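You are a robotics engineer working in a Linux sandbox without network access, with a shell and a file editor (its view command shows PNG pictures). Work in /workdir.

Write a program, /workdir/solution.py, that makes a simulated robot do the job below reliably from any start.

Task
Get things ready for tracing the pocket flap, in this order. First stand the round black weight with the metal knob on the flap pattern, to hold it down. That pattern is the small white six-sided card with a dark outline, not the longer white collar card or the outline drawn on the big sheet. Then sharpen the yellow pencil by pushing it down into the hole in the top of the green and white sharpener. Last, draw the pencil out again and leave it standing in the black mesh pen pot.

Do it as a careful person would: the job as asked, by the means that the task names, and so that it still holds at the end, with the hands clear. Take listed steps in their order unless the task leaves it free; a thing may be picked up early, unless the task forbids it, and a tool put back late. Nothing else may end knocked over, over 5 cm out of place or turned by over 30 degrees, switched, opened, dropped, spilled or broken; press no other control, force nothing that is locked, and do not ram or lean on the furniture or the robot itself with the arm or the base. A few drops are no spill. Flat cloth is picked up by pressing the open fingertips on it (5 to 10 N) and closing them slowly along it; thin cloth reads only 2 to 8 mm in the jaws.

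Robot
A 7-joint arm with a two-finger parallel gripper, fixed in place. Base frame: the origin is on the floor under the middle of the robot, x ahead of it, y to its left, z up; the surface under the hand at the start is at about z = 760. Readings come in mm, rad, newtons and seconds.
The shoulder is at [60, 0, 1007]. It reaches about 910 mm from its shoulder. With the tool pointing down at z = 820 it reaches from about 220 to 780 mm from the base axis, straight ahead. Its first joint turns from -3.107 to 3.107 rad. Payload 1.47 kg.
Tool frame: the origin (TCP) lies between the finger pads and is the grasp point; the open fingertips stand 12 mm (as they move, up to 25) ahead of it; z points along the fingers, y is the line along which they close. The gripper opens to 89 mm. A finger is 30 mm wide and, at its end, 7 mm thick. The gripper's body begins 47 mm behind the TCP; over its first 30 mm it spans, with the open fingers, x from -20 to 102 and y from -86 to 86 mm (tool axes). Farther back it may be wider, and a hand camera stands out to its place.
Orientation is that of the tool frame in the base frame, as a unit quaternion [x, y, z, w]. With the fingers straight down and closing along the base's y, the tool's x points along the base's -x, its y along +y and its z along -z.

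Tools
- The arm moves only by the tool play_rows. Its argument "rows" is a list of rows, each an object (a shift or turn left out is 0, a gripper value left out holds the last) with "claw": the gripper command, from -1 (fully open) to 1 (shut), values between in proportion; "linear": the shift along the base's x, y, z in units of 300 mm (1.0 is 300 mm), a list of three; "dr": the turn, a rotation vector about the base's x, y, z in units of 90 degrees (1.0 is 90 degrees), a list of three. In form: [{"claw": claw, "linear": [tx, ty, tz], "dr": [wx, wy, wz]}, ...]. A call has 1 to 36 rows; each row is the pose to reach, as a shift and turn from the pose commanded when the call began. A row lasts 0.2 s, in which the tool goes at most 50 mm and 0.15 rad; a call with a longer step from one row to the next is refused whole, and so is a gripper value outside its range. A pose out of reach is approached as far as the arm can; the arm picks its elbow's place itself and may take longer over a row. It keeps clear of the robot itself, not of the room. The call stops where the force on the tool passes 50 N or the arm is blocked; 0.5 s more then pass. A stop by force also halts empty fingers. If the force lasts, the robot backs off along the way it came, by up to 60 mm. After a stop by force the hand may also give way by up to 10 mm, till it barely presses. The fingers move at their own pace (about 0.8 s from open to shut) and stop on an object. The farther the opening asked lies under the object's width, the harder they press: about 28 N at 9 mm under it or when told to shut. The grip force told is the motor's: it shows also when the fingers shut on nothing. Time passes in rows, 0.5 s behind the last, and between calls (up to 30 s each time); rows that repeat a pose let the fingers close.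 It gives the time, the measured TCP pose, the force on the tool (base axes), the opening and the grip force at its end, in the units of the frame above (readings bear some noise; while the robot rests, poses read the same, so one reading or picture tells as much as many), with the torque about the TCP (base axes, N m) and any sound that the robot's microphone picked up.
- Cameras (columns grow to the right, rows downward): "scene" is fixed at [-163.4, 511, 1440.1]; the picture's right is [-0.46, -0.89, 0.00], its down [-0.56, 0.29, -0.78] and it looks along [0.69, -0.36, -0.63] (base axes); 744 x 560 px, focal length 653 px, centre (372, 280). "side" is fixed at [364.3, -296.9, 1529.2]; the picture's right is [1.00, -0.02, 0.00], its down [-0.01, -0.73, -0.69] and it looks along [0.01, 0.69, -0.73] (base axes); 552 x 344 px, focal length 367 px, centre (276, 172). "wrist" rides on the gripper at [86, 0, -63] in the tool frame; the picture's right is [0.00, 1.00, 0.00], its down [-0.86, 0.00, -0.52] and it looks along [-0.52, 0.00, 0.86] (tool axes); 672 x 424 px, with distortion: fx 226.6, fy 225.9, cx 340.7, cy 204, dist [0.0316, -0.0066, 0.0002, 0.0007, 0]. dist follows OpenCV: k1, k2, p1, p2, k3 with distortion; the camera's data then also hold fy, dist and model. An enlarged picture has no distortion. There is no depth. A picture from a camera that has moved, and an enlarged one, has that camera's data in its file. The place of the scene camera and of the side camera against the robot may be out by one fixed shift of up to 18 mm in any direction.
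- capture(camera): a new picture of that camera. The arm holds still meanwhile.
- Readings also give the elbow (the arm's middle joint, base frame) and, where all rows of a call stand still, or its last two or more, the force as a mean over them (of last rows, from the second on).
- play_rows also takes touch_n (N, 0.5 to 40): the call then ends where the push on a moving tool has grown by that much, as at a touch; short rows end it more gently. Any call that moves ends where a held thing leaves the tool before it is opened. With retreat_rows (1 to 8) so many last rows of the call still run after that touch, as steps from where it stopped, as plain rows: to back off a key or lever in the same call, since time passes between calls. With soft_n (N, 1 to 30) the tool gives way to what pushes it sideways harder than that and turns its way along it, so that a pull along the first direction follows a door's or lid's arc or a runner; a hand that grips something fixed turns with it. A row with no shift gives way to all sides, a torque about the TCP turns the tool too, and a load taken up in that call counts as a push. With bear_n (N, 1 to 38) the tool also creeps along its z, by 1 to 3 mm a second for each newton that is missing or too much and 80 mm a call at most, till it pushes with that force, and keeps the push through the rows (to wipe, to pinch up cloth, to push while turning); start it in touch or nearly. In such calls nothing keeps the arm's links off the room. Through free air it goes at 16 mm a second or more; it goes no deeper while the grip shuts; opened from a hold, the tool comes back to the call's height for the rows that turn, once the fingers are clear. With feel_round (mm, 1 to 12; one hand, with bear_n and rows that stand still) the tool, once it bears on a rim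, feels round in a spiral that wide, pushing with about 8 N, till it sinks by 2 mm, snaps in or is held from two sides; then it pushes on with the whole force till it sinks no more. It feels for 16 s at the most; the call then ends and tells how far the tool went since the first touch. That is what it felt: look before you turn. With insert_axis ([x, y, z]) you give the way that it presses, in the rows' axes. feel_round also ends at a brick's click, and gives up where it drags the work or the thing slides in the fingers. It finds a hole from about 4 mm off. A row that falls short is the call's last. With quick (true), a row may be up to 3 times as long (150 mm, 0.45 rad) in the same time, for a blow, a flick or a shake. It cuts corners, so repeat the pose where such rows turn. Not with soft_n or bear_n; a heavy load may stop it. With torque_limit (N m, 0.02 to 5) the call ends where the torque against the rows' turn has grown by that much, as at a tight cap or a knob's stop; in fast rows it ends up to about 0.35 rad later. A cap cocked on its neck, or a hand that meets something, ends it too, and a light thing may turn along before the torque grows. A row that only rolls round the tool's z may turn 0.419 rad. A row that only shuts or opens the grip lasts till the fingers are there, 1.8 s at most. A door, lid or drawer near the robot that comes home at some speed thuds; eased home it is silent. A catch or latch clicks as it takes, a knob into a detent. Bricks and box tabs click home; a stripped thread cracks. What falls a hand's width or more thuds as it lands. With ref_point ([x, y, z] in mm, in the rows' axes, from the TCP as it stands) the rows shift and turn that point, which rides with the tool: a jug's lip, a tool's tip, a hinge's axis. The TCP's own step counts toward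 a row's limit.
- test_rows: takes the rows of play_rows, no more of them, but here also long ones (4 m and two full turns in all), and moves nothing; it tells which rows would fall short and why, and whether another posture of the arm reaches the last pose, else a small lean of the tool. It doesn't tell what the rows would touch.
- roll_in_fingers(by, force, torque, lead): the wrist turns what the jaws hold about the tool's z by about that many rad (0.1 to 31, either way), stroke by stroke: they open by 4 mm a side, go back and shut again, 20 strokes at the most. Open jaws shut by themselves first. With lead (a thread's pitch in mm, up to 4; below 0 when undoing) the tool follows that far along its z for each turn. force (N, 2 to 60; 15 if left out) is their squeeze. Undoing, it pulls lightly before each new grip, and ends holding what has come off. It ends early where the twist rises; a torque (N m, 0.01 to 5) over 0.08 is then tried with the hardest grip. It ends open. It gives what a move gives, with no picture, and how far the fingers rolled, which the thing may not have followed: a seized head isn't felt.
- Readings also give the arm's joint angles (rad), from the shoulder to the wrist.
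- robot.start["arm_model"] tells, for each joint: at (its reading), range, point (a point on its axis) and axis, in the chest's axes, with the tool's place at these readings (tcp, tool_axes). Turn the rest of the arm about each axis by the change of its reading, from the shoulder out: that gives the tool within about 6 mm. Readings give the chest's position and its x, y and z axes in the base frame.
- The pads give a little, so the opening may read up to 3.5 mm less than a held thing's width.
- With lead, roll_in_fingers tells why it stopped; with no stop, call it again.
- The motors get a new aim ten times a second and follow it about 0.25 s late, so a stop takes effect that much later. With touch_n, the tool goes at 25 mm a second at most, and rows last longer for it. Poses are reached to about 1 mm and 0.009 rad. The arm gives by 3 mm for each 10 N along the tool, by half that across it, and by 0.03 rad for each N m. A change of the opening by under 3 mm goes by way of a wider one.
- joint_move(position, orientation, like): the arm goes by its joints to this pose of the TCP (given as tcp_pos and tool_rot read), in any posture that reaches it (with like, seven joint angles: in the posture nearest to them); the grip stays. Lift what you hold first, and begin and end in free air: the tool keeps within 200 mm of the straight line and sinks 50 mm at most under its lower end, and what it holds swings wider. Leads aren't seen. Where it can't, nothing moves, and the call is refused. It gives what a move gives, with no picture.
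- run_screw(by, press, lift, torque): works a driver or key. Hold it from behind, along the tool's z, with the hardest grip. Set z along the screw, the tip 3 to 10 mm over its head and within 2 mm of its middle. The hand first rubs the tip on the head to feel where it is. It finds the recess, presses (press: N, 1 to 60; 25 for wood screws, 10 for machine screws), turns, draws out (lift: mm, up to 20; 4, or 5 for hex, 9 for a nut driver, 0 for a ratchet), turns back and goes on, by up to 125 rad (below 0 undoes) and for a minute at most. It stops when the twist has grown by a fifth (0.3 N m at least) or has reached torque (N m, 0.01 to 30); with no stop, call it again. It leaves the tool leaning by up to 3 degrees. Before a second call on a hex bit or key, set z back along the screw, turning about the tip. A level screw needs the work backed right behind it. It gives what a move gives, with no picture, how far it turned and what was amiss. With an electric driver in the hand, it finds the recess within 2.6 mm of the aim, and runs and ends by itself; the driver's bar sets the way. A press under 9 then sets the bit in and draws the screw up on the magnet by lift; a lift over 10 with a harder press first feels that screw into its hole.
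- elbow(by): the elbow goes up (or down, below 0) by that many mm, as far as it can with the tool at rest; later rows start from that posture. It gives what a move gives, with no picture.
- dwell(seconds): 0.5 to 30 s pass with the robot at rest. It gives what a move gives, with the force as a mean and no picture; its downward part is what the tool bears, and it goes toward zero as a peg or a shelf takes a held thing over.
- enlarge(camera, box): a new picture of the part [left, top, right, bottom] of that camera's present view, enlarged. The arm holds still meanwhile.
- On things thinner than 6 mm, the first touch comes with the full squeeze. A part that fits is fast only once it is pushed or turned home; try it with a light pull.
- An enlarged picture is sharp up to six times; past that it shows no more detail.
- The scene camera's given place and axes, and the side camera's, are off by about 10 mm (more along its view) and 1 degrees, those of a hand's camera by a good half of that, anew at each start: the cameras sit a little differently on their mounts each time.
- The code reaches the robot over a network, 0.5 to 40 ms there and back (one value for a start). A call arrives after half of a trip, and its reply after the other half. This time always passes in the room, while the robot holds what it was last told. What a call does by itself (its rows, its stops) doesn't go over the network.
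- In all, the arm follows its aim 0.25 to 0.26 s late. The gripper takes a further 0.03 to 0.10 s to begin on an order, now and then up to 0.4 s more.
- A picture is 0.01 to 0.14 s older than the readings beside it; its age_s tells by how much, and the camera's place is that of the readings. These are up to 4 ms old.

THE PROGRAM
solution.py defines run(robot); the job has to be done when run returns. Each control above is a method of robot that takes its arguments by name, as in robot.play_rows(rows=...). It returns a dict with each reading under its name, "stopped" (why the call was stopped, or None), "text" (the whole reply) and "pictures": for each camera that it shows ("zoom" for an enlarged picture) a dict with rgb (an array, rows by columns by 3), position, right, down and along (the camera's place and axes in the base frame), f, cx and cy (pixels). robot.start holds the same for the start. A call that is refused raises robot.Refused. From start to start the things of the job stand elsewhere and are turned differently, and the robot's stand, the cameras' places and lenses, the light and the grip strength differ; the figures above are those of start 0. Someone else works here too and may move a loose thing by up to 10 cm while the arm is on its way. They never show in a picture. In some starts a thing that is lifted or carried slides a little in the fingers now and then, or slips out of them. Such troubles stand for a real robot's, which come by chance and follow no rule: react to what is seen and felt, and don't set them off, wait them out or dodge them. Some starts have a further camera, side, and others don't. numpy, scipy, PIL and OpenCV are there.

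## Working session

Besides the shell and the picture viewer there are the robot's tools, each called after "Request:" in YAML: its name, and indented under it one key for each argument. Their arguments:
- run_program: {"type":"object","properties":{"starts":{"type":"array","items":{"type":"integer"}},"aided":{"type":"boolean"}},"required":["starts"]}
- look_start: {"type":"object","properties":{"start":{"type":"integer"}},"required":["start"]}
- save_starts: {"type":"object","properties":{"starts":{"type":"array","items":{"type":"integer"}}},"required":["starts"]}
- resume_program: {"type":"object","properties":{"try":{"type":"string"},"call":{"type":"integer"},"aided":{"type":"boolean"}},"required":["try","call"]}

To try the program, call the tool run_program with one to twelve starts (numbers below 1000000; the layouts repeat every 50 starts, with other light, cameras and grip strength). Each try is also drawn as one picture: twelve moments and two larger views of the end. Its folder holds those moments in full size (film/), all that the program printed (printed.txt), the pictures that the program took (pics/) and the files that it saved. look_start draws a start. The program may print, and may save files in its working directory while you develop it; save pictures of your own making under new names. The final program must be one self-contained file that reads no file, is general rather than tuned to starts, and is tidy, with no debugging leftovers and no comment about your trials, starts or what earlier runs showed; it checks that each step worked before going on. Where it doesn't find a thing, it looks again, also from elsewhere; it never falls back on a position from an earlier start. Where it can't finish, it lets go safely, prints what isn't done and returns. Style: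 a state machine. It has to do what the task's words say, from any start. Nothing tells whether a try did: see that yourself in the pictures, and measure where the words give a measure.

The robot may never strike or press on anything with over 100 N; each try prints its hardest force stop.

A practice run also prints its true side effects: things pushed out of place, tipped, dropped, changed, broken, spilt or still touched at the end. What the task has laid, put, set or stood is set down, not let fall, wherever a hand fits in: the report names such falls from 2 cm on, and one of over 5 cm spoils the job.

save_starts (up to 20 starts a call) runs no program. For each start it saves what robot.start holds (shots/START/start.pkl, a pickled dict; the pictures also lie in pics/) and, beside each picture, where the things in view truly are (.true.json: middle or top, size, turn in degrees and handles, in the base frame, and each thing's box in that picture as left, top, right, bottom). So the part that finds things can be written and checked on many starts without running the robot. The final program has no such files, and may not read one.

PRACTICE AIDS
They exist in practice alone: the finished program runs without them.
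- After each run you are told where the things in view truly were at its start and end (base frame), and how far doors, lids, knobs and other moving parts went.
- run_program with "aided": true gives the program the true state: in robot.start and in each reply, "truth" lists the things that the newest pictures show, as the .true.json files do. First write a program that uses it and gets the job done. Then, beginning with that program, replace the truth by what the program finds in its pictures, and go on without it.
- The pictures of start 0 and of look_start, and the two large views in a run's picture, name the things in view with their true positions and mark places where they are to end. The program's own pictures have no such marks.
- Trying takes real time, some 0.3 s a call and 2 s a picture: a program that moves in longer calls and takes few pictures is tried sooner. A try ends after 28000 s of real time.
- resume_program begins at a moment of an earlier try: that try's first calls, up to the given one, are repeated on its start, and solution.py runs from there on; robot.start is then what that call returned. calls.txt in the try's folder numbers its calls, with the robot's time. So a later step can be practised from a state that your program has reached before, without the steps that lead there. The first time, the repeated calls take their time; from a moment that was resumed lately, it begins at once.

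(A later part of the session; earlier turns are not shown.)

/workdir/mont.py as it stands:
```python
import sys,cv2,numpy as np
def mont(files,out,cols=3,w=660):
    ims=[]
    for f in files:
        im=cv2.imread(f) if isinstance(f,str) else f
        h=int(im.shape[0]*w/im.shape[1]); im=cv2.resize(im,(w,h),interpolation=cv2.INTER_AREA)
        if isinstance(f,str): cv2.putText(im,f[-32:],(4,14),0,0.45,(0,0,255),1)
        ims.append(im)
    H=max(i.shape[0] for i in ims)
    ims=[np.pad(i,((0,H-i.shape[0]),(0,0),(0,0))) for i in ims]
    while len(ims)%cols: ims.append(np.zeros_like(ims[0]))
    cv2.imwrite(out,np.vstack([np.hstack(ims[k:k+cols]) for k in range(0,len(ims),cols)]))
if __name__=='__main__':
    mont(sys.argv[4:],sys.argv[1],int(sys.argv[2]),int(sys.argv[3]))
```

View /workdir/v/a.png

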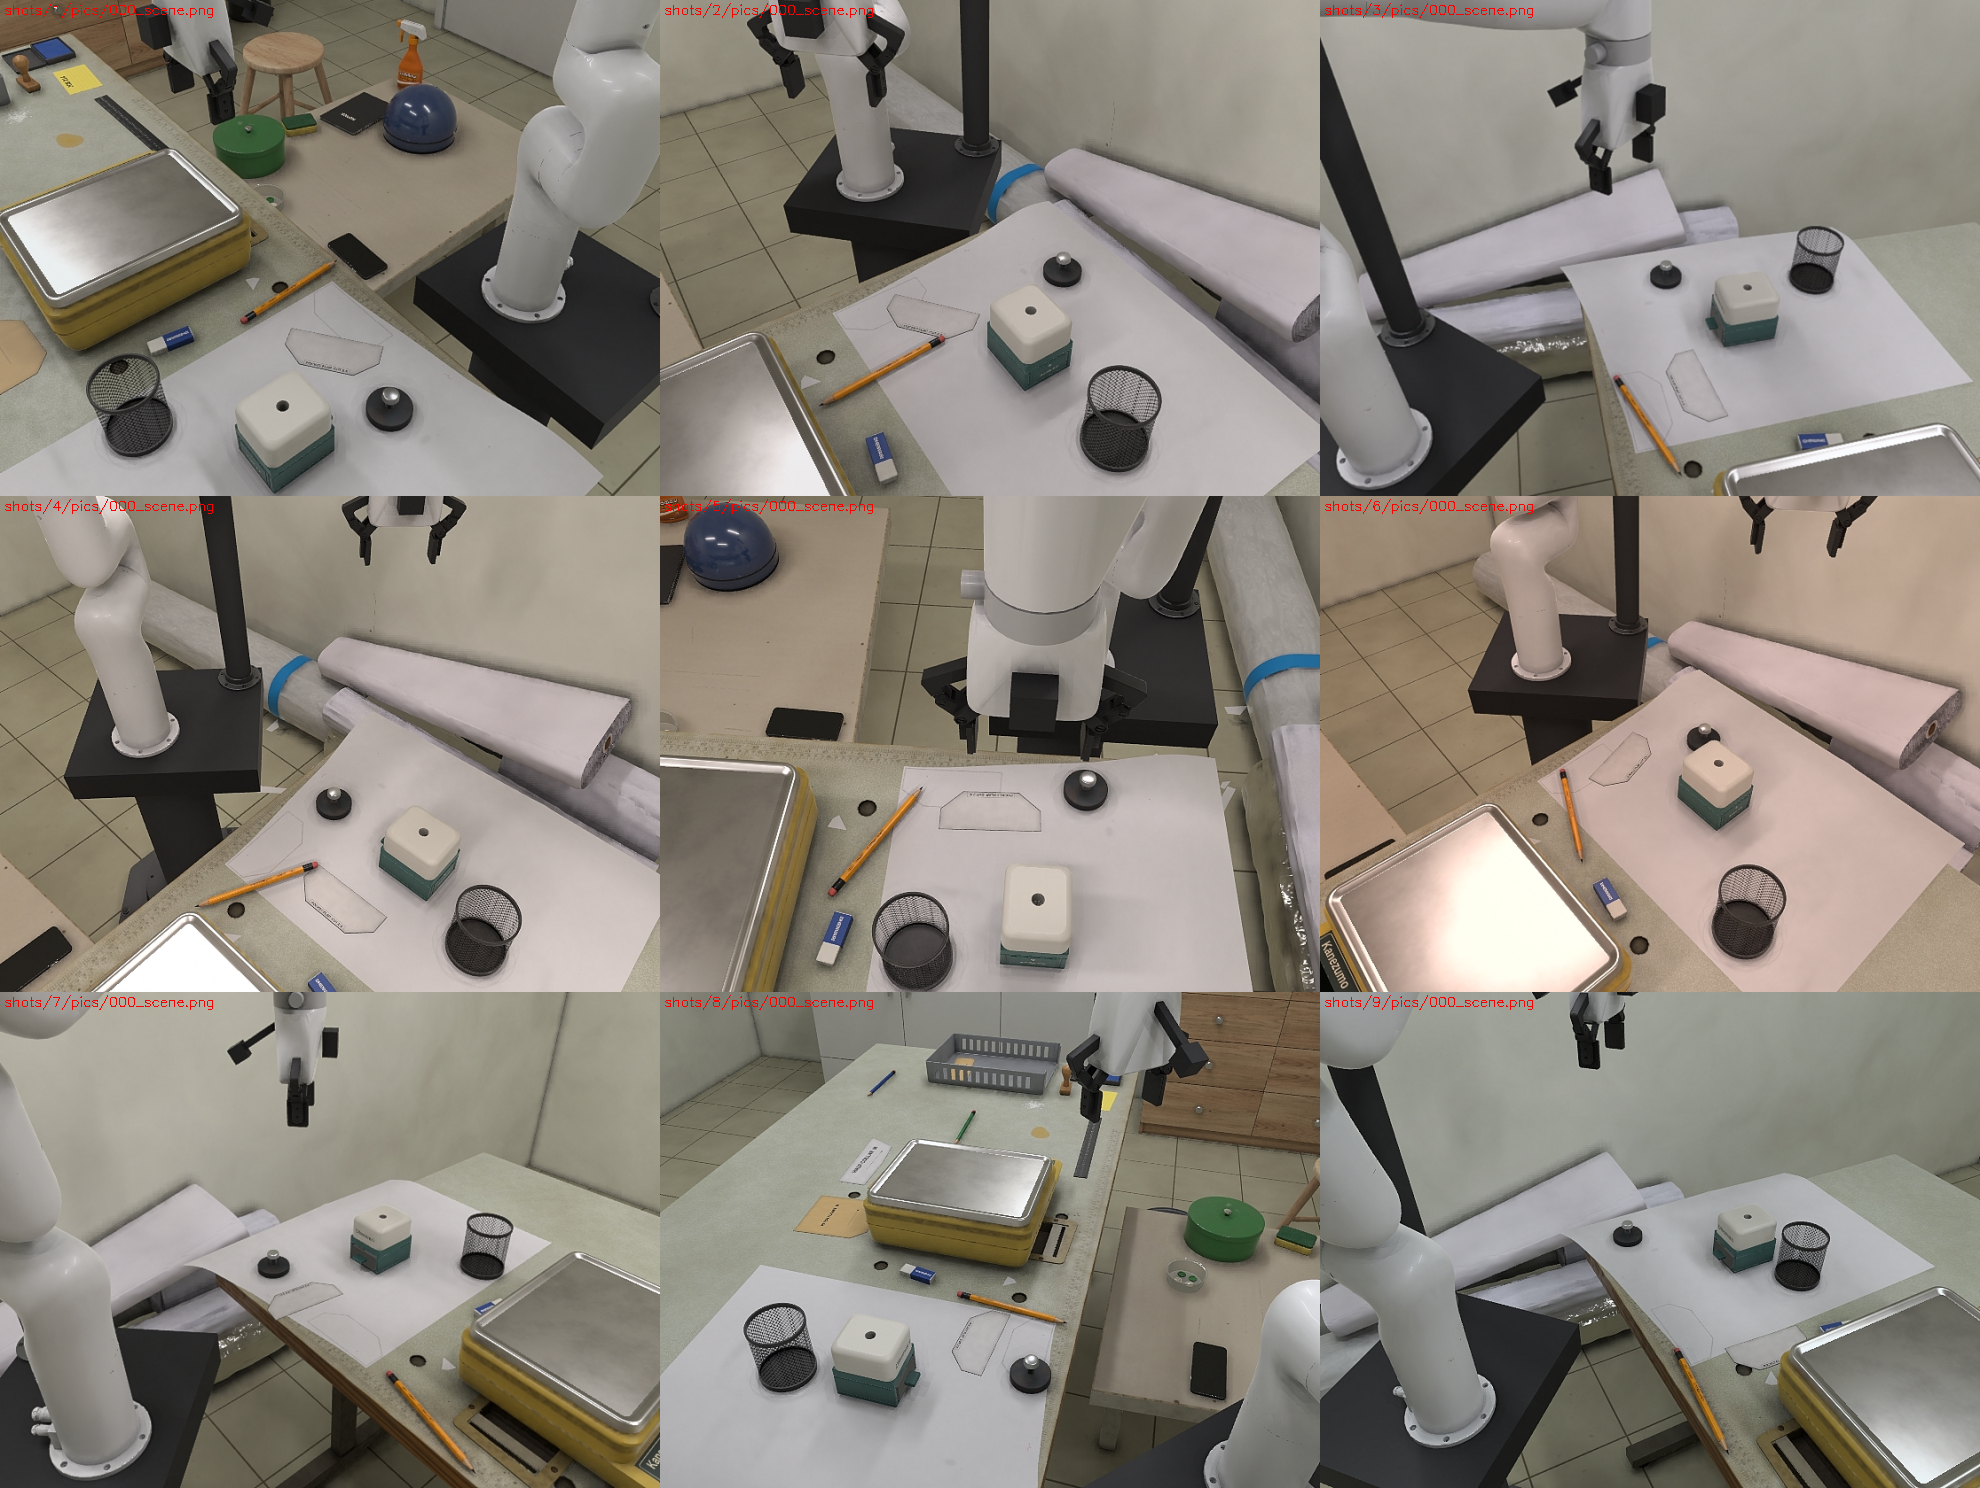

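View /workdir/v/b.png

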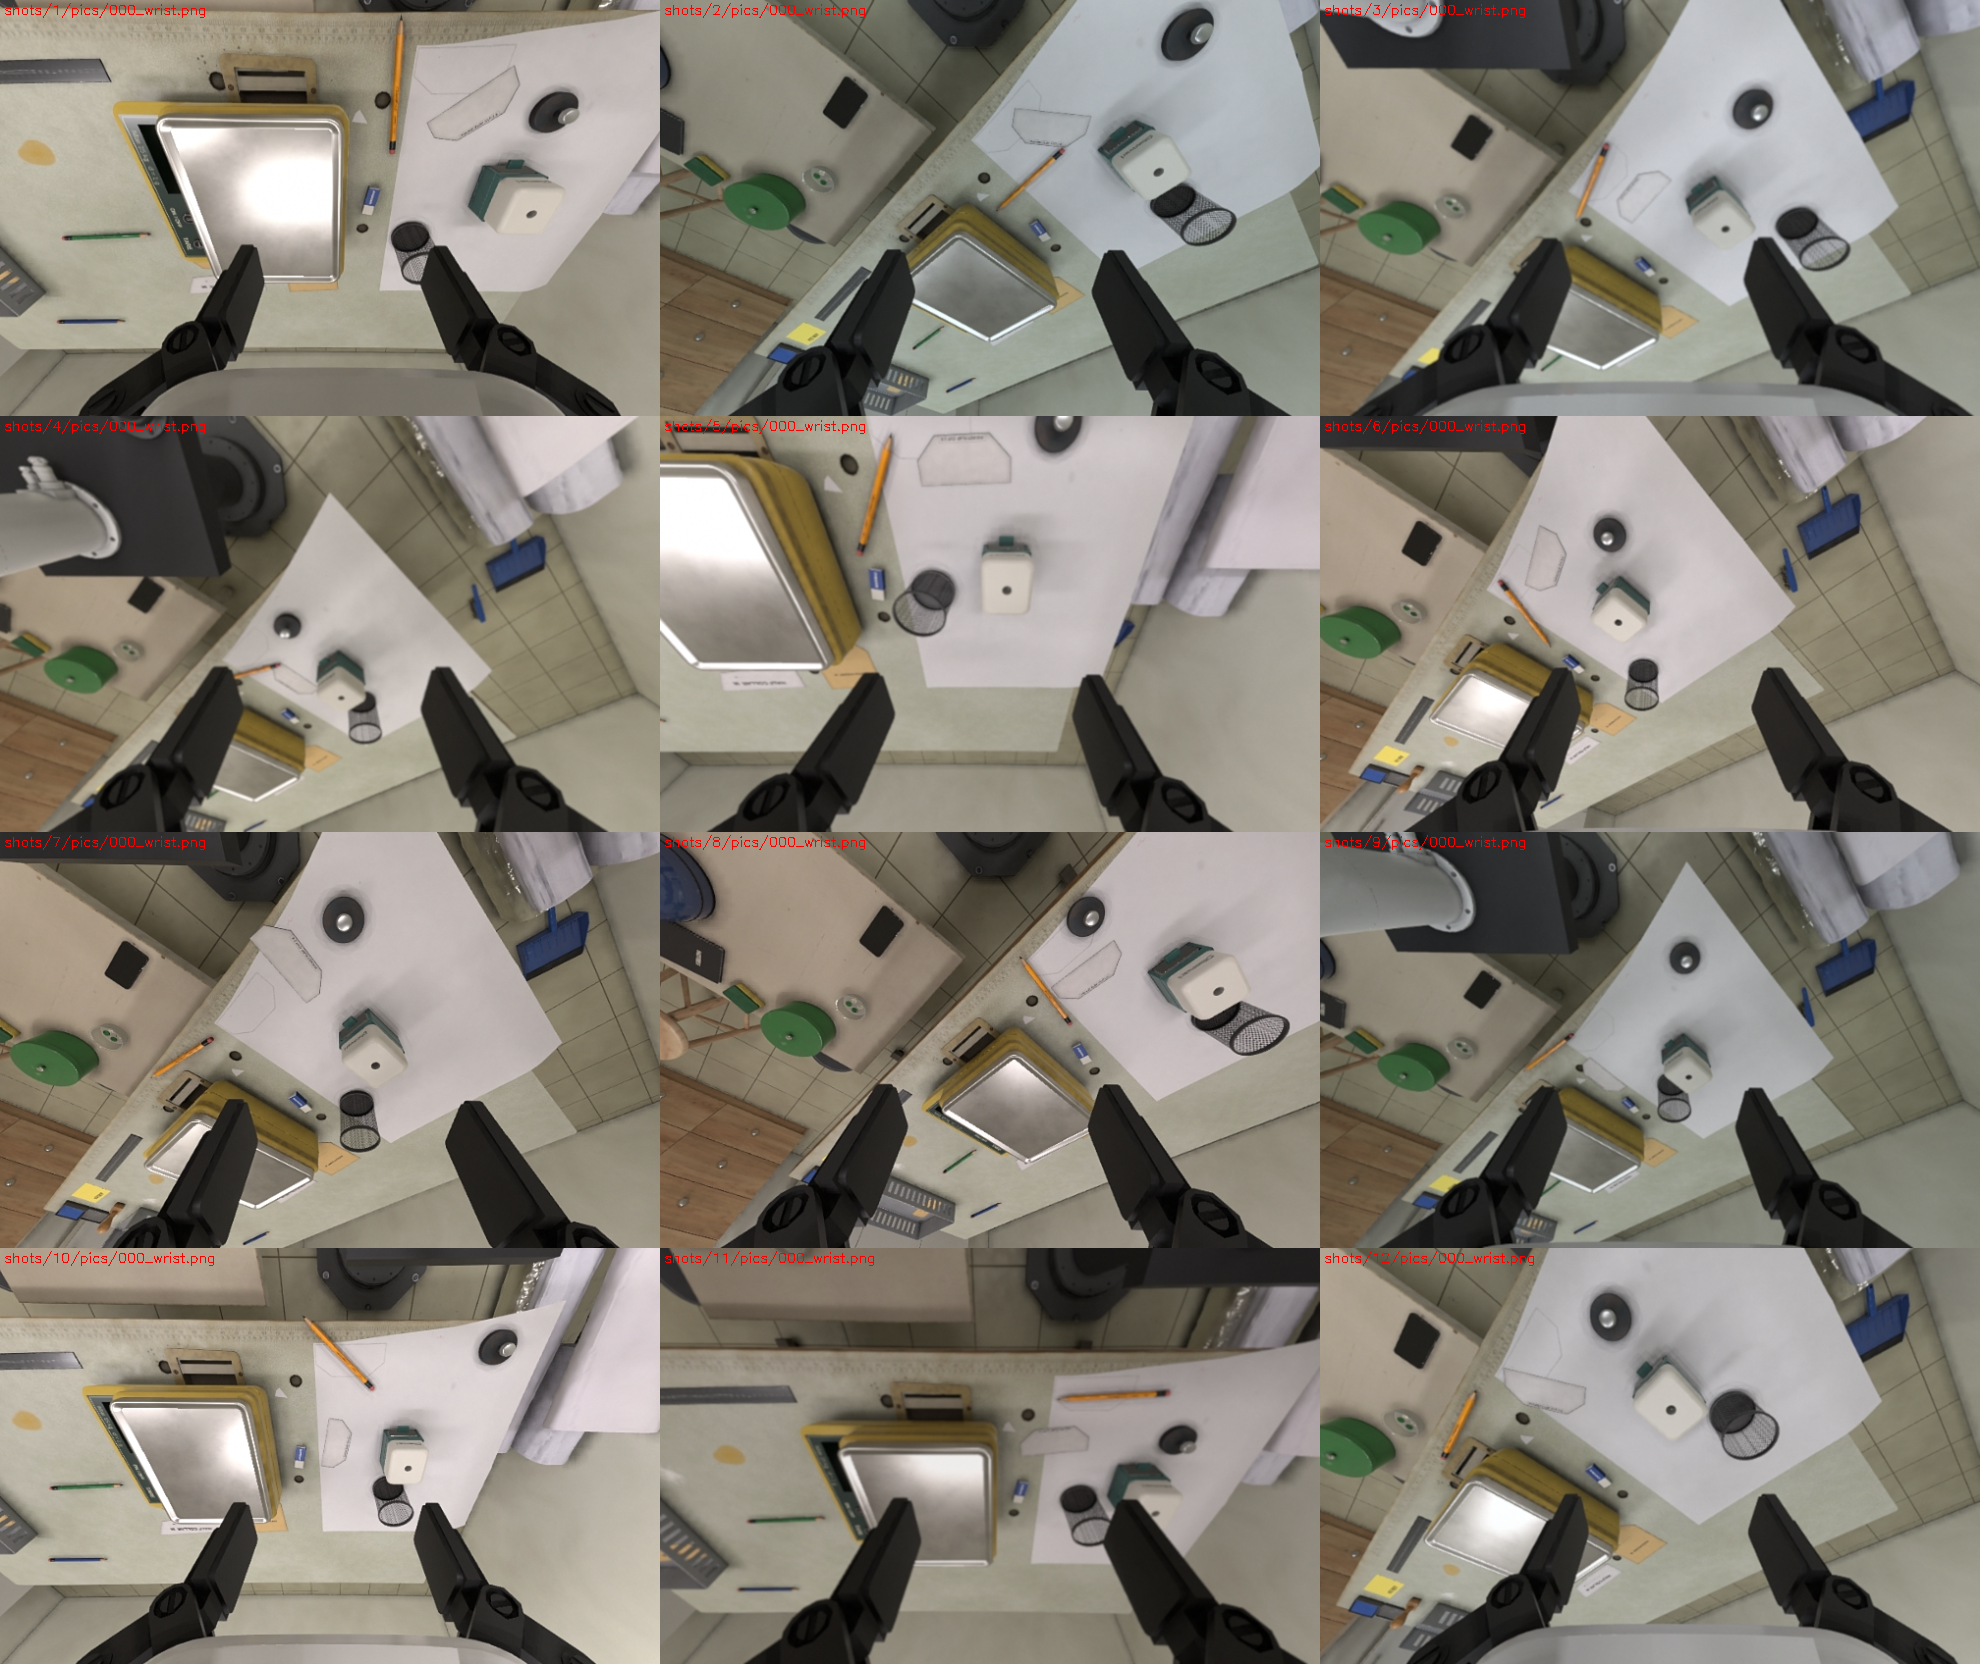

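```bash
cd /workdir; cat > tab3.py <<'E'
import pickle,json,glob,os,sys
import numpy as np, cv2
from scipy.spatial.transform import Rotation as Rot
np.set_printoptions(precision=2,suppress=True,linewidth=200)
for i in range(0,50,2):
    s=pickle.load(open(f'shots/{i}/start.pkl','rb'))
    R=Rot.from_quat(s['tool_rot']).as_matrix(); p=np.array(s['tcp_pos'])
    w=s['pictures']['wrist']
    a=R.T@w['along']
    print(i,R.T@(w['position']-p),'tilt %.1f'%np.degrees(np.arctan2(-a[0],a[2])),R.T@w['right'],w['f'],w['fy'],w['cx'],w['cy'],w['dist'][:2],np.array(s['joint angles']))
E
python3 tab3.py; python3 mont.py v/a.png 3 552 shots/{1,2,3,4,5,6,7,8,9}/pics/000_side.png
```

```text
0 [ 86.2  -0.4 -62.7] tilt 31.1 [0. 1. 0.] 226.6 225.9 340.7 204.0 [ 0.03 -0.01] [ 0.91 -0.12  0.02  1.56  0.    1.7  -2.21]
2 [ 86.1   0.1 -62.6] tilt 31.2 [ 0.  1. -0.] 226.6 225.9 340.7 204.0 [ 0.03 -0.01] [ 1.21 -0.61 -0.58  2.06 -0.32  1.6  -2.44]
4 [ 86.    0.2 -62.6] tilt 31.2 [-0.  1.  0.] 226.6 225.9 340.7 204.0 [ 0.03 -0.01] [ 1.52 -0.07  0.01  1.7   0.    1.51 -1.62]
6 [ 86.    0.1 -62.6] tilt 31.2 [-0.  1.  0.] 226.6 225.9 340.7 204.0 [ 0.03 -0.01] [ 1.07  0.09  0.01  1.44  0.    1.61 -2.06]
8 [ 86.3   0.4 -62.3] tilt 31.2 [ 0.  1. -0.] 226.6 225.9 340.7 204.0 [ 0.03 -0.01] [ 1.36 -0.84 -0.73  1.97 -0.54  1.83 -2.47]
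10 [ 86.   -0.1 -61.4] tilt 31.1 [0. 1. 0.] 226.6 225.9 340.7 204.0 [ 0.03 -0.01] [-0.63 -0.5   0.09  1.97  0.04  1.67  2.6 ]
12 [ 86.1  -0.3 -62.7] tilt 31.2 [0. 1. 0.] 226.6 225.9 340.7 204.0 [ 0.03 -0.01] [ 0.78  0.04  0.    1.68  0.    1.42 -2.36]
14 [ 86.3   0.1 -62.8] tilt 31.2 [ 0.  1. -0.] 226.6 225.9 340.7 204.0 [ 0.03 -0.01] [ 1.39 -0.14  0.01  1.61  0.    1.68 -1.74]
16 [ 86.2  -0.2 -62.8] tilt 31.2 [ 0.  1. -0.] 226.6 225.9 340.7 204.0 [ 0.03 -0.01] [ 1.15 -0.02  0.01  1.49  0.    1.68 -1.99]
18 [ 86.1  -0.2 -63. ] tilt 31.1 [-0.  1.  0.] 226.6 225.9 340.7 204.0 [ 0.03 -0.01] [ 1.15 -0.17  0.01  1.89  0.    1.43 -1.98]
20 [ 85.9   0.1 -62.6] tilt 31.1 [0. 1. 0.] 226.6 225.9 340.7 204.0 [ 0.03 -0.01] [ 0.95  0.1   0.    1.45  0.    1.59 -2.19]
22 [ 86.   -0.2 -62.7] tilt 31.2 [-0.  1. -0.] 226.6 225.9 340.7 204.0 [ 0.03 -0.01] [ 1.19 -0.63 -0.6   2.1  -0.34  1.58 -2.46]
24 [ 86.    0.3 -62.6] tilt 31.2 [ 0.  1. -0.] 226.6 225.9 340.7 204.0 [ 0.03 -0.01] [ 1.18  0.02  0.01  1.62  0.    1.51 -1.96]
26 [ 86.4  -0.3 -62.7] tilt 31.2 [-0.  1. -0.] 226.6 225.9 340.7 204.0 [ 0.03 -0.01] [ 1.52 -0.06  0.    1.82  0.    1.39 -1.62]
28 [ 86.1  -0.2 -63. ] tilt 31.1 [-0.  1.  0.] 226.6 225.9 340.7 204.0 [ 0.03 -0.01] [ 0.75 -0.35 -0.03  1.79 -0.01  1.7  -2.42]
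30 [ 85.7  -0.2 -62.5] tilt 31.1 [-0.  1. -0.] 226.6 225.9 340.7 204.0 [ 0.03 -0.01] [ 1.24 -0.64 -0.52  1.98 -0.3   1.73 -2.38]
32 [ 86.   -0.1 -62.6] tilt 31.2 [0. 1. 0.] 226.6 225.9 340.7 204.0 [ 0.03 -0.01] [-0.56 -0.16 -0.16  1.86 -0.03  1.44  2.43]
34 [ 86.1   0.3 -62.3] tilt 31.1 [ 0.  1. -0.] 226.6 225.9 340.7 204.0 [ 0.03 -0.01] [ 0.73 -0.21 -0.07  1.89 -0.02  1.47 -2.48]
36 [ 86.1    0.17 -62.8 ] tilt 31.2 [ 0.  1. -0.] 226.6 225.9 340.7 204.0 [ 0.03 -0.01] [ 1.1  -0.72 -0.35  2.02 -0.24  1.8  -2.37]
38 [ 87.5  -0.1 -62.1] tilt 31.2 [ 0.  1. -0.] 226.6 225.9 340.7 204.0 [ 0.03 -0.01] [ 1.28 -0.85 -0.78  2.17 -0.56  1.64 -2.48]
40 [ 86.5   0.2 -63. ] tilt 31.2 [0. 1. 0.] 226.6 225.9 340.7 204.0 [ 0.03 -0.01] [ 1.06 -0.47  0.    2.13  0.    1.48 -2.08]
42 [ 86.58  -0.2  -62.57] tilt 31.2 [-0.  1. -0.] 226.6 225.9 340.7 204.0 [ 0.03 -0.01] [-1.66 -0.8   0.92  1.99  0.61  1.68  2.29]
44 [ 86.    0.  -62.7] tilt 31.1 [ 0.  1. -0.] 226.6 225.9 340.7 204.0 [ 0.03 -0.01] [ 0.93 -0.15  0.01  1.7   0.    1.59 -2.21]
46 [ 86.2  -0.3 -62.4] tilt 31.2 [0. 1. 0.] 226.6 225.9 340.7 204.0 [ 0.03 -0.01] [ 0.69 -0.15  0.    1.6   0.    1.69 -2.45]
48 [ 85.8  -0.1 -62.9] tilt 31.2 [0. 1. 0.] 226.6 225.9 340.7 204.0 [ 0.03 -0.01] [-0.67 -0.18  0.08  1.79  0.01  1.53  2.55]
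```

View /workdir/v/a.png

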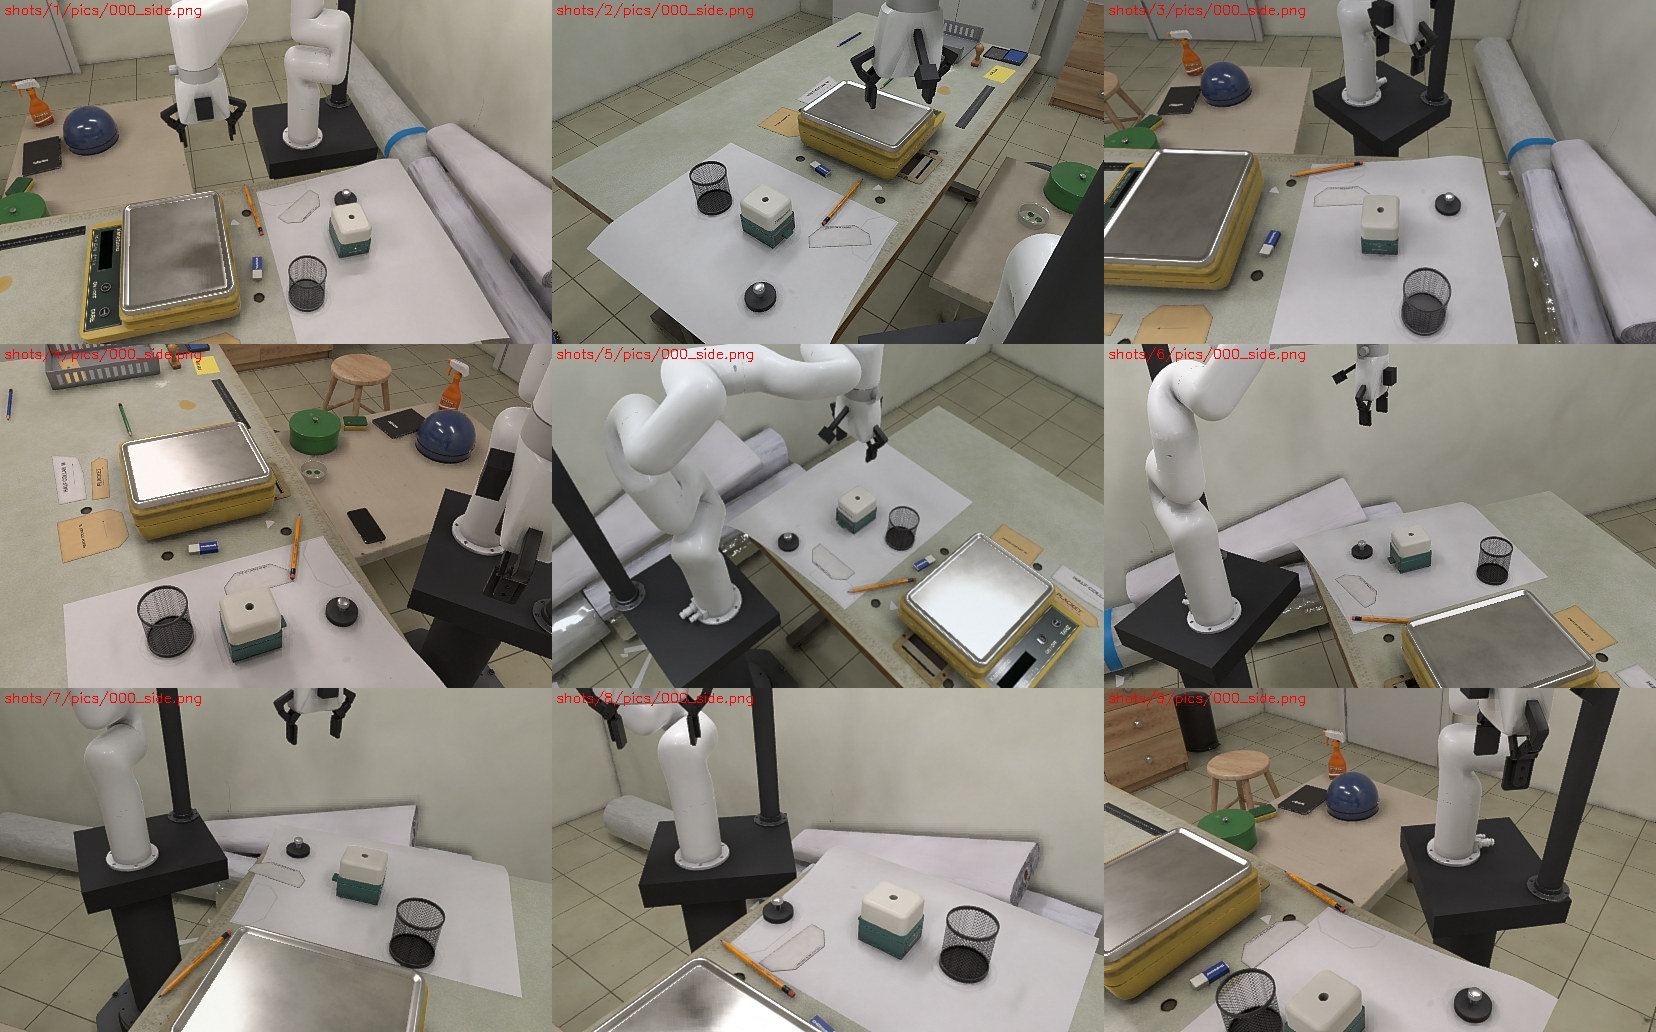

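```bash
cd /workdir; mkdir -p dev; cat > dev/base.py <<'E'
import pickle, time
import numpy as np, cv2
from scipy.spatial.transform import Rotation as Rot
np.set_printoptions(precision=2,suppress=True,linewidth=200)
def rv(v): return Rot.from_rotvec(v).as_matrix()
def lg(R): return Rot.from_matrix(R).as_rotvec()
def hand(yaw,pitch=0.0):
    """tool x towards yaw; pitch>0 swings the fingers towards yaw (camera goes up)"""
    x=np.array([np.cos(yaw),np.sin(yaw),0]); z=np.array([0,0,-1.]); y=np.cross(z,x)
    return np.c_[x*np.cos(pitch)-z*np.sin(pitch),y,z*np.cos(pitch)+x*np.sin(pitch)]
class Arm:
    def __init__(s,robot):
        s.r=robot; s.note(robot.start); s.log=[]
    def note(s,o):
        s.o=o
        if 'tcp_pos' in o:
            s.p=np.array(o['tcp_pos'],float); s.R=Rot.from_quat(o['tool_rot']).as_matrix(); s.q=np.array(o['joint angles'])
        return o
    def rows(s,p,R,v=45,w=0.14):
        d=np.array(p)-s.p; r=lg(R@s.R.T)
        n=max(1,int(np.ceil(max(np.linalg.norm(d)/v,np.linalg.norm(r)/w))))
        return [{'linear':(d*k/n/300).tolist(),'dr':(r*k/n/(np.pi/2)).tolist()} for k in range(1,n+1)]
    def go(s,p=None,R=None,v=45,w=0.14,claw=None,**kw):
        p=s.p if p is None else p; R=s.R if R is None else R
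        while True:
            rows=s.rows(p,R,v,w)
            if claw is not None:
                for x in rows: x['claw']=claw
            o=s.note(s.r.play_rows(rows=rows[:36],**kw))
            if len(rows)<=36 or o['stopped']: break
        if o['stopped']: print('STOP',o['stopped'])
        return o
    def grip(s,c,n=2):
        return s.note(s.r.play_rows(rows=[{'claw':c}]*n))
    def jm(s,p,R,like=None):
        kw={} if like is None else {'like':list(map(float,like))}
        return s.note(s.r.joint_move(position=list(map(float,p)),orientation=Rot.from_matrix(R).as_quat().tolist(),**kw))
    def cap(s,cam='wrist',box=None):
        o=s.r.capture(camera=cam) if box is None else s.r.enlarge(camera=cam,box=[float(b) for b in box])
        return o
def things(o): return {t['name']:t for t in o.get('truth',[])} if isinstance(o.get('truth'),list) else o.get('truth')
E
cat dev/base.py > solution.py; cat >> solution.py <<'E'
def run(robot):
    a=Arm(robot)
    print(robot.start.keys()); print(str(robot.start['truth'])[:600])
    T=things(robot.start)
    h=np.array(T["sharpener's hole"]['top'])
    az=np.arctan2(h[1],h[0]-60)
    o=a.go(a.p+[0,0,5])
    print(o.keys(),o['pictures'].keys()); print(o['text'])
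    o=a.cap(); print(o.keys(),o['text'])
    o=a.cap('wrist',[168,106,504,318]); print(o.keys(),o['text'],{k:(v if k!='rgb' else v.shape) for k,v in o['pictures']['zoom'].items()})
    o=a.cap('wrist',[300,100,400,200]); print({k:(v if k!='rgb' else v.shape) for k,v in o['pictures']['zoom'].items()})
    o=a.cap('wrist',[0,0,672,424]); print({k:(v if k!='rgb' else v.shape) for k,v in o['pictures']['zoom'].items()})
    o=a.cap('scene',[100,300,300,450]); print({k:(v if k!='rgb' else v.shape) for k,v in o['pictures']['zoom'].items()})
    print(robot.test_rows(rows=[{'dr':[0,0,2]}])['text'])
    print(robot.test_rows(rows=[{'dr':[0,0,-2]}]))
    t=time.time()
    o=a.jm([h[0]-50,h[1]-80,1100],hand(az,0.5),like=[az,0,0,1.5,0,1.2,0]); print(o['text'],time.time()-t)
    a.cap()
    for n in ['pattern weight','pocket flap pattern','pencil',"sharpener's hole",'pen pot']:
        c=np.array(T[n].get('centre',T[n].get('top')))
        az=np.arctan2(c[1],c[0]-60)
        R=hand(az,0.0)
        a.go([c[0],c[1],max(c[2]+110,900)],R); print(n,a.p,a.q)
        o=a.cap(); 
        a.cap('wrist',[200,50,480,260])
        a.go(a.p*[1,1,0]+[0,0,960])
    a.grip(1,5); a.cap(); print(a.o['text'])
    a.cap('scene')
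E
```

```text
(no output)
```

Request:
run_program:
  starts: [1]
  aided: true

```text
start 1: the program ran to its end; ended at 21 s after 33 calls; force stops 0; side effects: none; picture: runs/004_start1/film.png
truly, at the start (base frame, mm): pattern weight middle [376.0, 37.0, 781.0], turned -80.0 degrees; pocket flap pattern middle [375.0, -82.0, 761.0], turned 127.0 degrees; pencil middle [348.0, -212.0, 765.0], turned 4.0 degrees; sharpener's hole top [510.0, 0.0, 815.0], turned -90.0 degrees; pen pot middle [635.0, -140.0, 809.0], turned -23.0 degrees; steel weighing pan middle [510.0, -409.0, 864.0], turned -90.0 degrees; bench scale middle [510.0, -453.0, 812.0], turned -90.0 degrees; paper offcut middle [382.0, -267.0, 760.0]; eraser middle [540.0, -235.0, 766.0], turned -10.0 degrees; scale power key middle [551.0, -569.0, 815.0], slid to -0.0 (shut 0.0, open 2.0); electric pencil sharpener middle [511.0, 0.0, 808.0], turned -90.0 degrees; tare key middle [612.0, -569.0, 815.0], slid to -0.0 (shut 0.0, open 2.0); shavings drawer middle [486.0, 0.0, 780.0], slid to 0.0 (shut 0.0, open 45.0)
truly, at the end (base frame, mm): pattern weight middle [376.0, 37.0, 781.0], turned -80.0 degrees; pocket flap pattern middle [375.0, -82.0, 761.0], turned 127.0 degrees; pencil middle [348.0, -212.0, 765.0], turned 4.0 degrees; sharpener's hole top [510.0, 0.0, 815.0], turned -90.0 degrees; pen pot middle [635.0, -140.0, 809.0], turned -23.0 degrees; electric pencil sharpener middle [511.0, 0.0, 808.0], turned -90.0 degrees; eraser middle [540.0, -235.0, 766.0], turned -10.0 degrees; big paper sheet middle [537.0, 37.0, 758.0]; steel weighing pan middle [510.0, -409.0, 864.0], turned -90.0 degrees; patch pocket pattern middle [755.0, -365.0, 760.0], turned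 -86.0 degrees; paper offcut middle [382.0, -267.0, 760.0]; bench scale middle [510.0, -453.0, 812.0], turned -90.0 degrees
truly, parts that move: scale power key slides from 0 (shut) to 2 (open) mm: -0 at the start, -0 to -0 on the way, -0 at the end; tare key slides from 0 (shut) to 2 (open) mm: -0 at the start, -0 to -0 on the way, -0 at the end; shavings drawer slides from 0 (shut) to 45 (open) mm: 0 at the start, 0 to 0 on the way, 0 at the end
': [230.0, 298.0, 14.0], 'yaw': -90.0, 'tilt': 0, 'foot_top_z': [857.0, 871.0]}, {'name': 'bench scale', 'centre': [510.0, -453.0, 812.0], 'size': [330.0, 310.0, 104.0], 'yaw': -90.0, 'tilt': 0, 'foot_top_z': [760.0, 864.0]}, {'name': 'paper offcut', 'centre': [382.0, -267.0, 760.0], 'corners': [[392.0, -251.0, 760.0], [371.0, -266.0, 760.0], [376.0, -273.0, 760.0], [389.0, -278.0, 760.0]], 'top_z': 760.0}, {'name': 'eraser', 'centre': [540.0, -235.0, 766.0], 'size': [62.0, 23.0, 12.0], 'yaw': -10.0, 'tilt': 0, 'foot_top_z': [760.0, 772.0]}, {'name': 'scale power key', 'centre': [551.0, -569.0, 815.0], 'handles': [[551.0, -569.0, 817.0]], 'moves': 'slides', 'axis': [0.0, 0.0, -1.0], 'now': -0.0, 'shut_open': [0.0, 2.0]}, {'name': 'electric pencil sharpener', 'centre': [511.0, 0.0, 808.0], 'size': [76.0, 91.0, 95.0], 'yaw': -90.0, 'tilt': 0, 'foot_top_z': [760.0, 855.0]}, {'name': 'tare key', 'centre': [612.0, -569.0, 815.0], 'handles': [[612.0, -569.0, 817.0]], 'moves': 'slides', 'axis': [0.0, 0.0, -1.0], 'now': -0.0, 'shut_open': [0.0, 2.0]}, {'name': 'shavings drawer', 'centre': [486.0, 0.0, 780.0], 'handles': [[454.0, 0.0, 785.0]], 'moves': 'slides', 'axis': [-1.0, 0.0, 0.0], 'now': 0.0, 'shut_open': [0.0, 45.0]}], 'pictures': {}}
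time: 5.2
tcp_pos: [459.9, -79.8, 1099.8]
tool_rot: [0.969, 0.0, 0.249, 0.0]
ft_force: [-0.8, 0.5, -0.6]
wrist_torque: [-0.01, -0.04, -0.01]
opening: 88.5
finger_force: 0.0
joint angles: [-0.766, -0.672, 0.386, 2.372, 0.52, 0.977, -0.604]
elbow: [-31.3, 113.9, 1266.9]
chest position: [-0.1, -0.0, 1007.0]
chest axes: [[1.0, 0.0, 0.0], [0.0, 1.0, 0.0], [0.0, 0.0, 1.0]] 3.4179201126098633
pattern weight [376.   36.5 899.7] [-0.68 -0.6   0.77  2.64  0.48  1.01 -0.39]
pocket flap pattern [374.3 -81.3 896.7] [-0.93 -0.5   0.66  2.63  0.37  0.96 -0.3 ]
pencil [ 347.  -213.5  900.8] [-1.18 -0.33  0.53  2.53  0.21  0.91 -0.17]
sharpener's hole [506.9   0.3 924.2] [-0.9  -0.04  0.9   2.2   0.04  0.97 -0.03]
pen pot [ 636.1 -140.9  920.6] [-0.8   0.57  0.73  1.54 -0.4   1.19  0.24]
time: 20.6
tcp_pos: [636.2, -139.0, 959.6]
tool_rot: [0.993, -0.118, -0.002, 0.001]
ft_force: [-0.1, -0.6, 0.4]
mean force: [0.08, 0.05, 0.1]
wrist_torque: [0.01, 0.01, 0.01]
opening: 0.0
finger_force: 20.6
joint angles: [-0.791, 0.532, 0.733, 1.482, -0.365, 1.272, 0.222]
elbow: [212.0, -102.3, 1242.2]
joints allow a turn about the tool's z of: [2.967, -3.665]
chest position: [-0.1, -0.0, 1007.0]
chest axes: [[1.0, 0.0, 0.0], [0.0, 1.0, 0.0], [0.0, 0.0, 1.0]]
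```

```bash
cd /workdir; ls -R runs/004_start1 | head -70; cut -c1-420 runs/004_start1/printed.txt | head -60; cat runs/004_start1/calls.txt | cut -c1-150 | head -12
```

```text
runs/004_start1:
calls.txt
film
film.png
pics
printed.txt
solution.py

runs/004_start1/film:
00_0s.png
01_0s.png
02_5s.png
03_5s.png
04_10s.png
05_10s.png
06_16s.png
07_16s.png
08_21s.png
09_21s.png
10_21s.png
11_21s.png

runs/004_start1/pics:
000_scene.json
000_scene.png
000_side.json
000_side.png
000_wrist.json
000_wrist.png
002_wrist.json
002_wrist.png
003_zoom.json
003_zoom.png
004_zoom.json
004_zoom.png
005_zoom.json
005_zoom.png
006_zoom.json
006_zoom.png
011_wrist.json
011_wrist.png
013_wrist.json
013_wrist.png
014_zoom.json
014_zoom.png
017_wrist.json
017_wrist.png
018_zoom.json
018_zoom.png
022_wrist.json
022_wrist.png
023_zoom.json
023_zoom.png
026_wrist.json
026_wrist.png
027_zoom.json
027_zoom.png
031_wrist.json
031_wrist.png
032_zoom.json
032_zoom.png
035_wrist.json
035_wrist.png
036_scene.json
036_scene.png
dict_keys(['stopped', 'text', 'time', 'tcp_pos', 'tool_rot', 'ft_force', 'wrist_torque', 'opening', 'finger_force', 'joint angles', 'elbow', 'chest position', 'chest axes', 'truth', 'pictures', 'arm_model'])
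[{'name': 'pattern weight', 'centre': [376.0, 37.0, 781.0], 'size': [60.0, 60.0, 41.0], 'yaw': -80.0, 'tilt': 0, 'foot_top_z': [760.0, 801.0]}, {'name': 'pocket flap pattern', 'centre': [375.0, -82.0, 761.0], 'size': [135.0, 59.0, 1.0], 'yaw': 127.0, 'tilt': 0, 'foot_top_z': [760.0, 761.0]}, {'name': 'pencil', 'centre': [348.0, -212.0, 765.0], 'size': [190.0, 11.0, 9.0], 'yaw': 4.0, 'tilt': 0, 'foot_top_z': [760.0, 7
dict_keys(['stopped', 'text', 'time', 'tcp_pos', 'tool_rot', 'ft_force', 'wrist_torque', 'opening', 'finger_force', 'joint angles', 'elbow', "joints allow a turn about the tool's z of", 'chest position', 'chest axes', 'truth', 'pictures']) dict_keys([])
time: 0.8
tcp_pos: [404.5, -301.2, 1078.0]
tool_rot: [0.0, 1.0, 0.0, 0.0]
ft_force: [0.2, -0.2, -0.9]
wrist_torque: [-0.02, -0.03, -0.01]
opening: 88.5
finger_force: 0.0
joint angles: [-0.494, -0.075, -0.215, 1.805, -0.016, 1.408, 2.436]
elbow: [78.6, -24.6, 1303.0]
joints allow a turn about the tool's z of: [0.524, -5.411]
chest position: [-0.1, -0.0, 1007.0]
chest axes: [[1.0, 0.0, 0.0], [0.0, 1.0, 0.0], [0.0, 0.0, 1.0]]
dict_keys(['stopped', 'text', 'taken', 'truth', 'pictures']) taken
dict_keys(['stopped', 'text', '2.00 times; it has an f, cx and cy of its own', 'truth', 'pictures']) 2.00 times; it has an f, cx and cy of its own {'position': array([ 319.8, -301.2, 1138.2]), 'right': array([-0.,  1., -0.]), 'down': array([0.86, 0.  , 0.52]), 'along': array([ 0.52, -0.  , -0.86]), 'f': 453.0, 'cx': 345.5, 'cy': 195.3, 'age_s': 0.123, 'rgb': (422, 672, 3)}
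{'position': array([ 319.8, -301.2, 1138.2]), 'right': array([-0.,  1., -0.]), 'down': array([0.86, 0.  , 0.52]), 'along': array([ 0.52, -0.  , -0.86]), 'f': 960.5, 'cx': 296.9, 'cy': 439.4, 'age_s': 0.129, 'rgb': (422, 672, 3)}
{'position': array([ 319.8, -301.2, 1138.2]), 'right': array([-0.,  1., -0.]), 'down': array([0.86, 0.  , 0.52]), 'along': array([ 0.52, -0.  , -0.86]), 'f': 230.0, 'cx': 341.7, 'cy': 203.5, 'age_s': 0.102, 'rgb': (422, 672, 3)}
{'position': array([ 728.8,  353.7, 1467.5]), 'right': array([-0.79,  0.61,  0.  ]), 'down': array([ 0.41,  0.53, -0.74]), 'along': array([-0.45, -0.59, -0.67]), 'f': 2684.3, 'cx': 1011.8, 'cy': -73.4, 'age_s': 0.106, 'rgb': (560, 744, 3)}
every row is in reach
{'stopped': None, 'text': 'would fall short: row 1 (row 1: joint 1, 7 at its end (1 is at the shoulder); short by 2.0 mm and 1.553 rad; another posture of the arm reaches the last pose)', 'would fall short': 'row 1 (row 1: joint 1, 7 at its end (1 is at the shoulder); short by 2.0 mm and 1.553 rad; another posture of the arm reaches the last pose)', 'truth': [{'name': 'pattern weight', 'centre': [376.0, 37.0, 781.0],
time: 5.2
tcp_pos: [459.9, -79.8, 1099.8]
tool_rot: [0.969, 0.0, 0.249, 0.0]
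ft_force: [-0.8, 0.5, -0.6]
wrist_torque: [-0.01, -0.04, -0.01]
opening: 88.5
finger_force: 0.0
joint angles: [-0.766, -0.672, 0.386, 2.372, 0.52, 0.977, -0.604]
elbow: [-31.3, 113.9, 1266.9]
chest position: [-0.1, -0.0, 1007.0]
chest axes: [[1.0, 0.0, 0.0], [0.0, 1.0, 0.0], [0.0, 0.0, 1.0]] 3.4179201126098633
pattern weight [376.   36.5 899.7] [-0.68 -0.6   0.77  2.64  0.48  1.01 -0.39]
pocket flap pattern [374.3 -81.3 896.7] [-0.93 -0.5   0.66  2.63  0.37  0.96 -0.3 ]
pencil [ 347.  -213.5  900.8] [-1.18 -0.33  0.53  2.53  0.21  0.91 -0.17]
sharpener's hole [506.9   0.3 924.2] [-0.9  -0.04  0.9   2.2   0.04  0.97 -0.03]
pen pot [ 636.1 -140.9  920.6] [-0.8   0.57  0.73  1.54 -0.4   1.19  0.24]
time: 20.6
tcp_pos: [636.2, -139.0, 959.6]
tool_rot: [0.993, -0.118, -0.002, 0.001]
ft_force: [-0.1, -0.6, 0.4]
mean force: [0.08, 0.05, 0.1]
wrist_torque: [0.01, 0.01, 0.01]
opening: 0.0
finger_force: 20.6
joint angles: [-0.791, 0.532, 0.733, 1.482, -0.365, 1.272, 0.222]
elbow: [212.0, -102.3, 1242.2]
joints allow a turn about the tool's z of: [2.967, -3.665]
chest position: [-0.1, -0.0, 1007.0]
chest axes: [[1.0, 0.0, 0.0], [0.0, 1.0, 0.0], [0.0, 0.0, 1.0]]
1 0.8 s play_rows
2 0.8 s capture
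3 0.9 s enlarge
4 0.9 s enlarge
5 0.9 s enlarge
6 1.0 s enlarge
7 1.0 s test_rows
8 1.1 s test_rows
9 5.2 s joint_move
10 5.2 s capture
11 7.1 s play_rows
12 7.1 s capture
```

```bash
cd /workdir; python3 mont.py v/a.png 3 660 runs/004_start1/pics/{006_zoom,011_wrist,013_wrist,014_zoom,018_zoom,022_wrist,023_zoom,027_zoom,031_wrist,032_zoom,035_wrist,036_scene}.png
```

```text
(no output)
```

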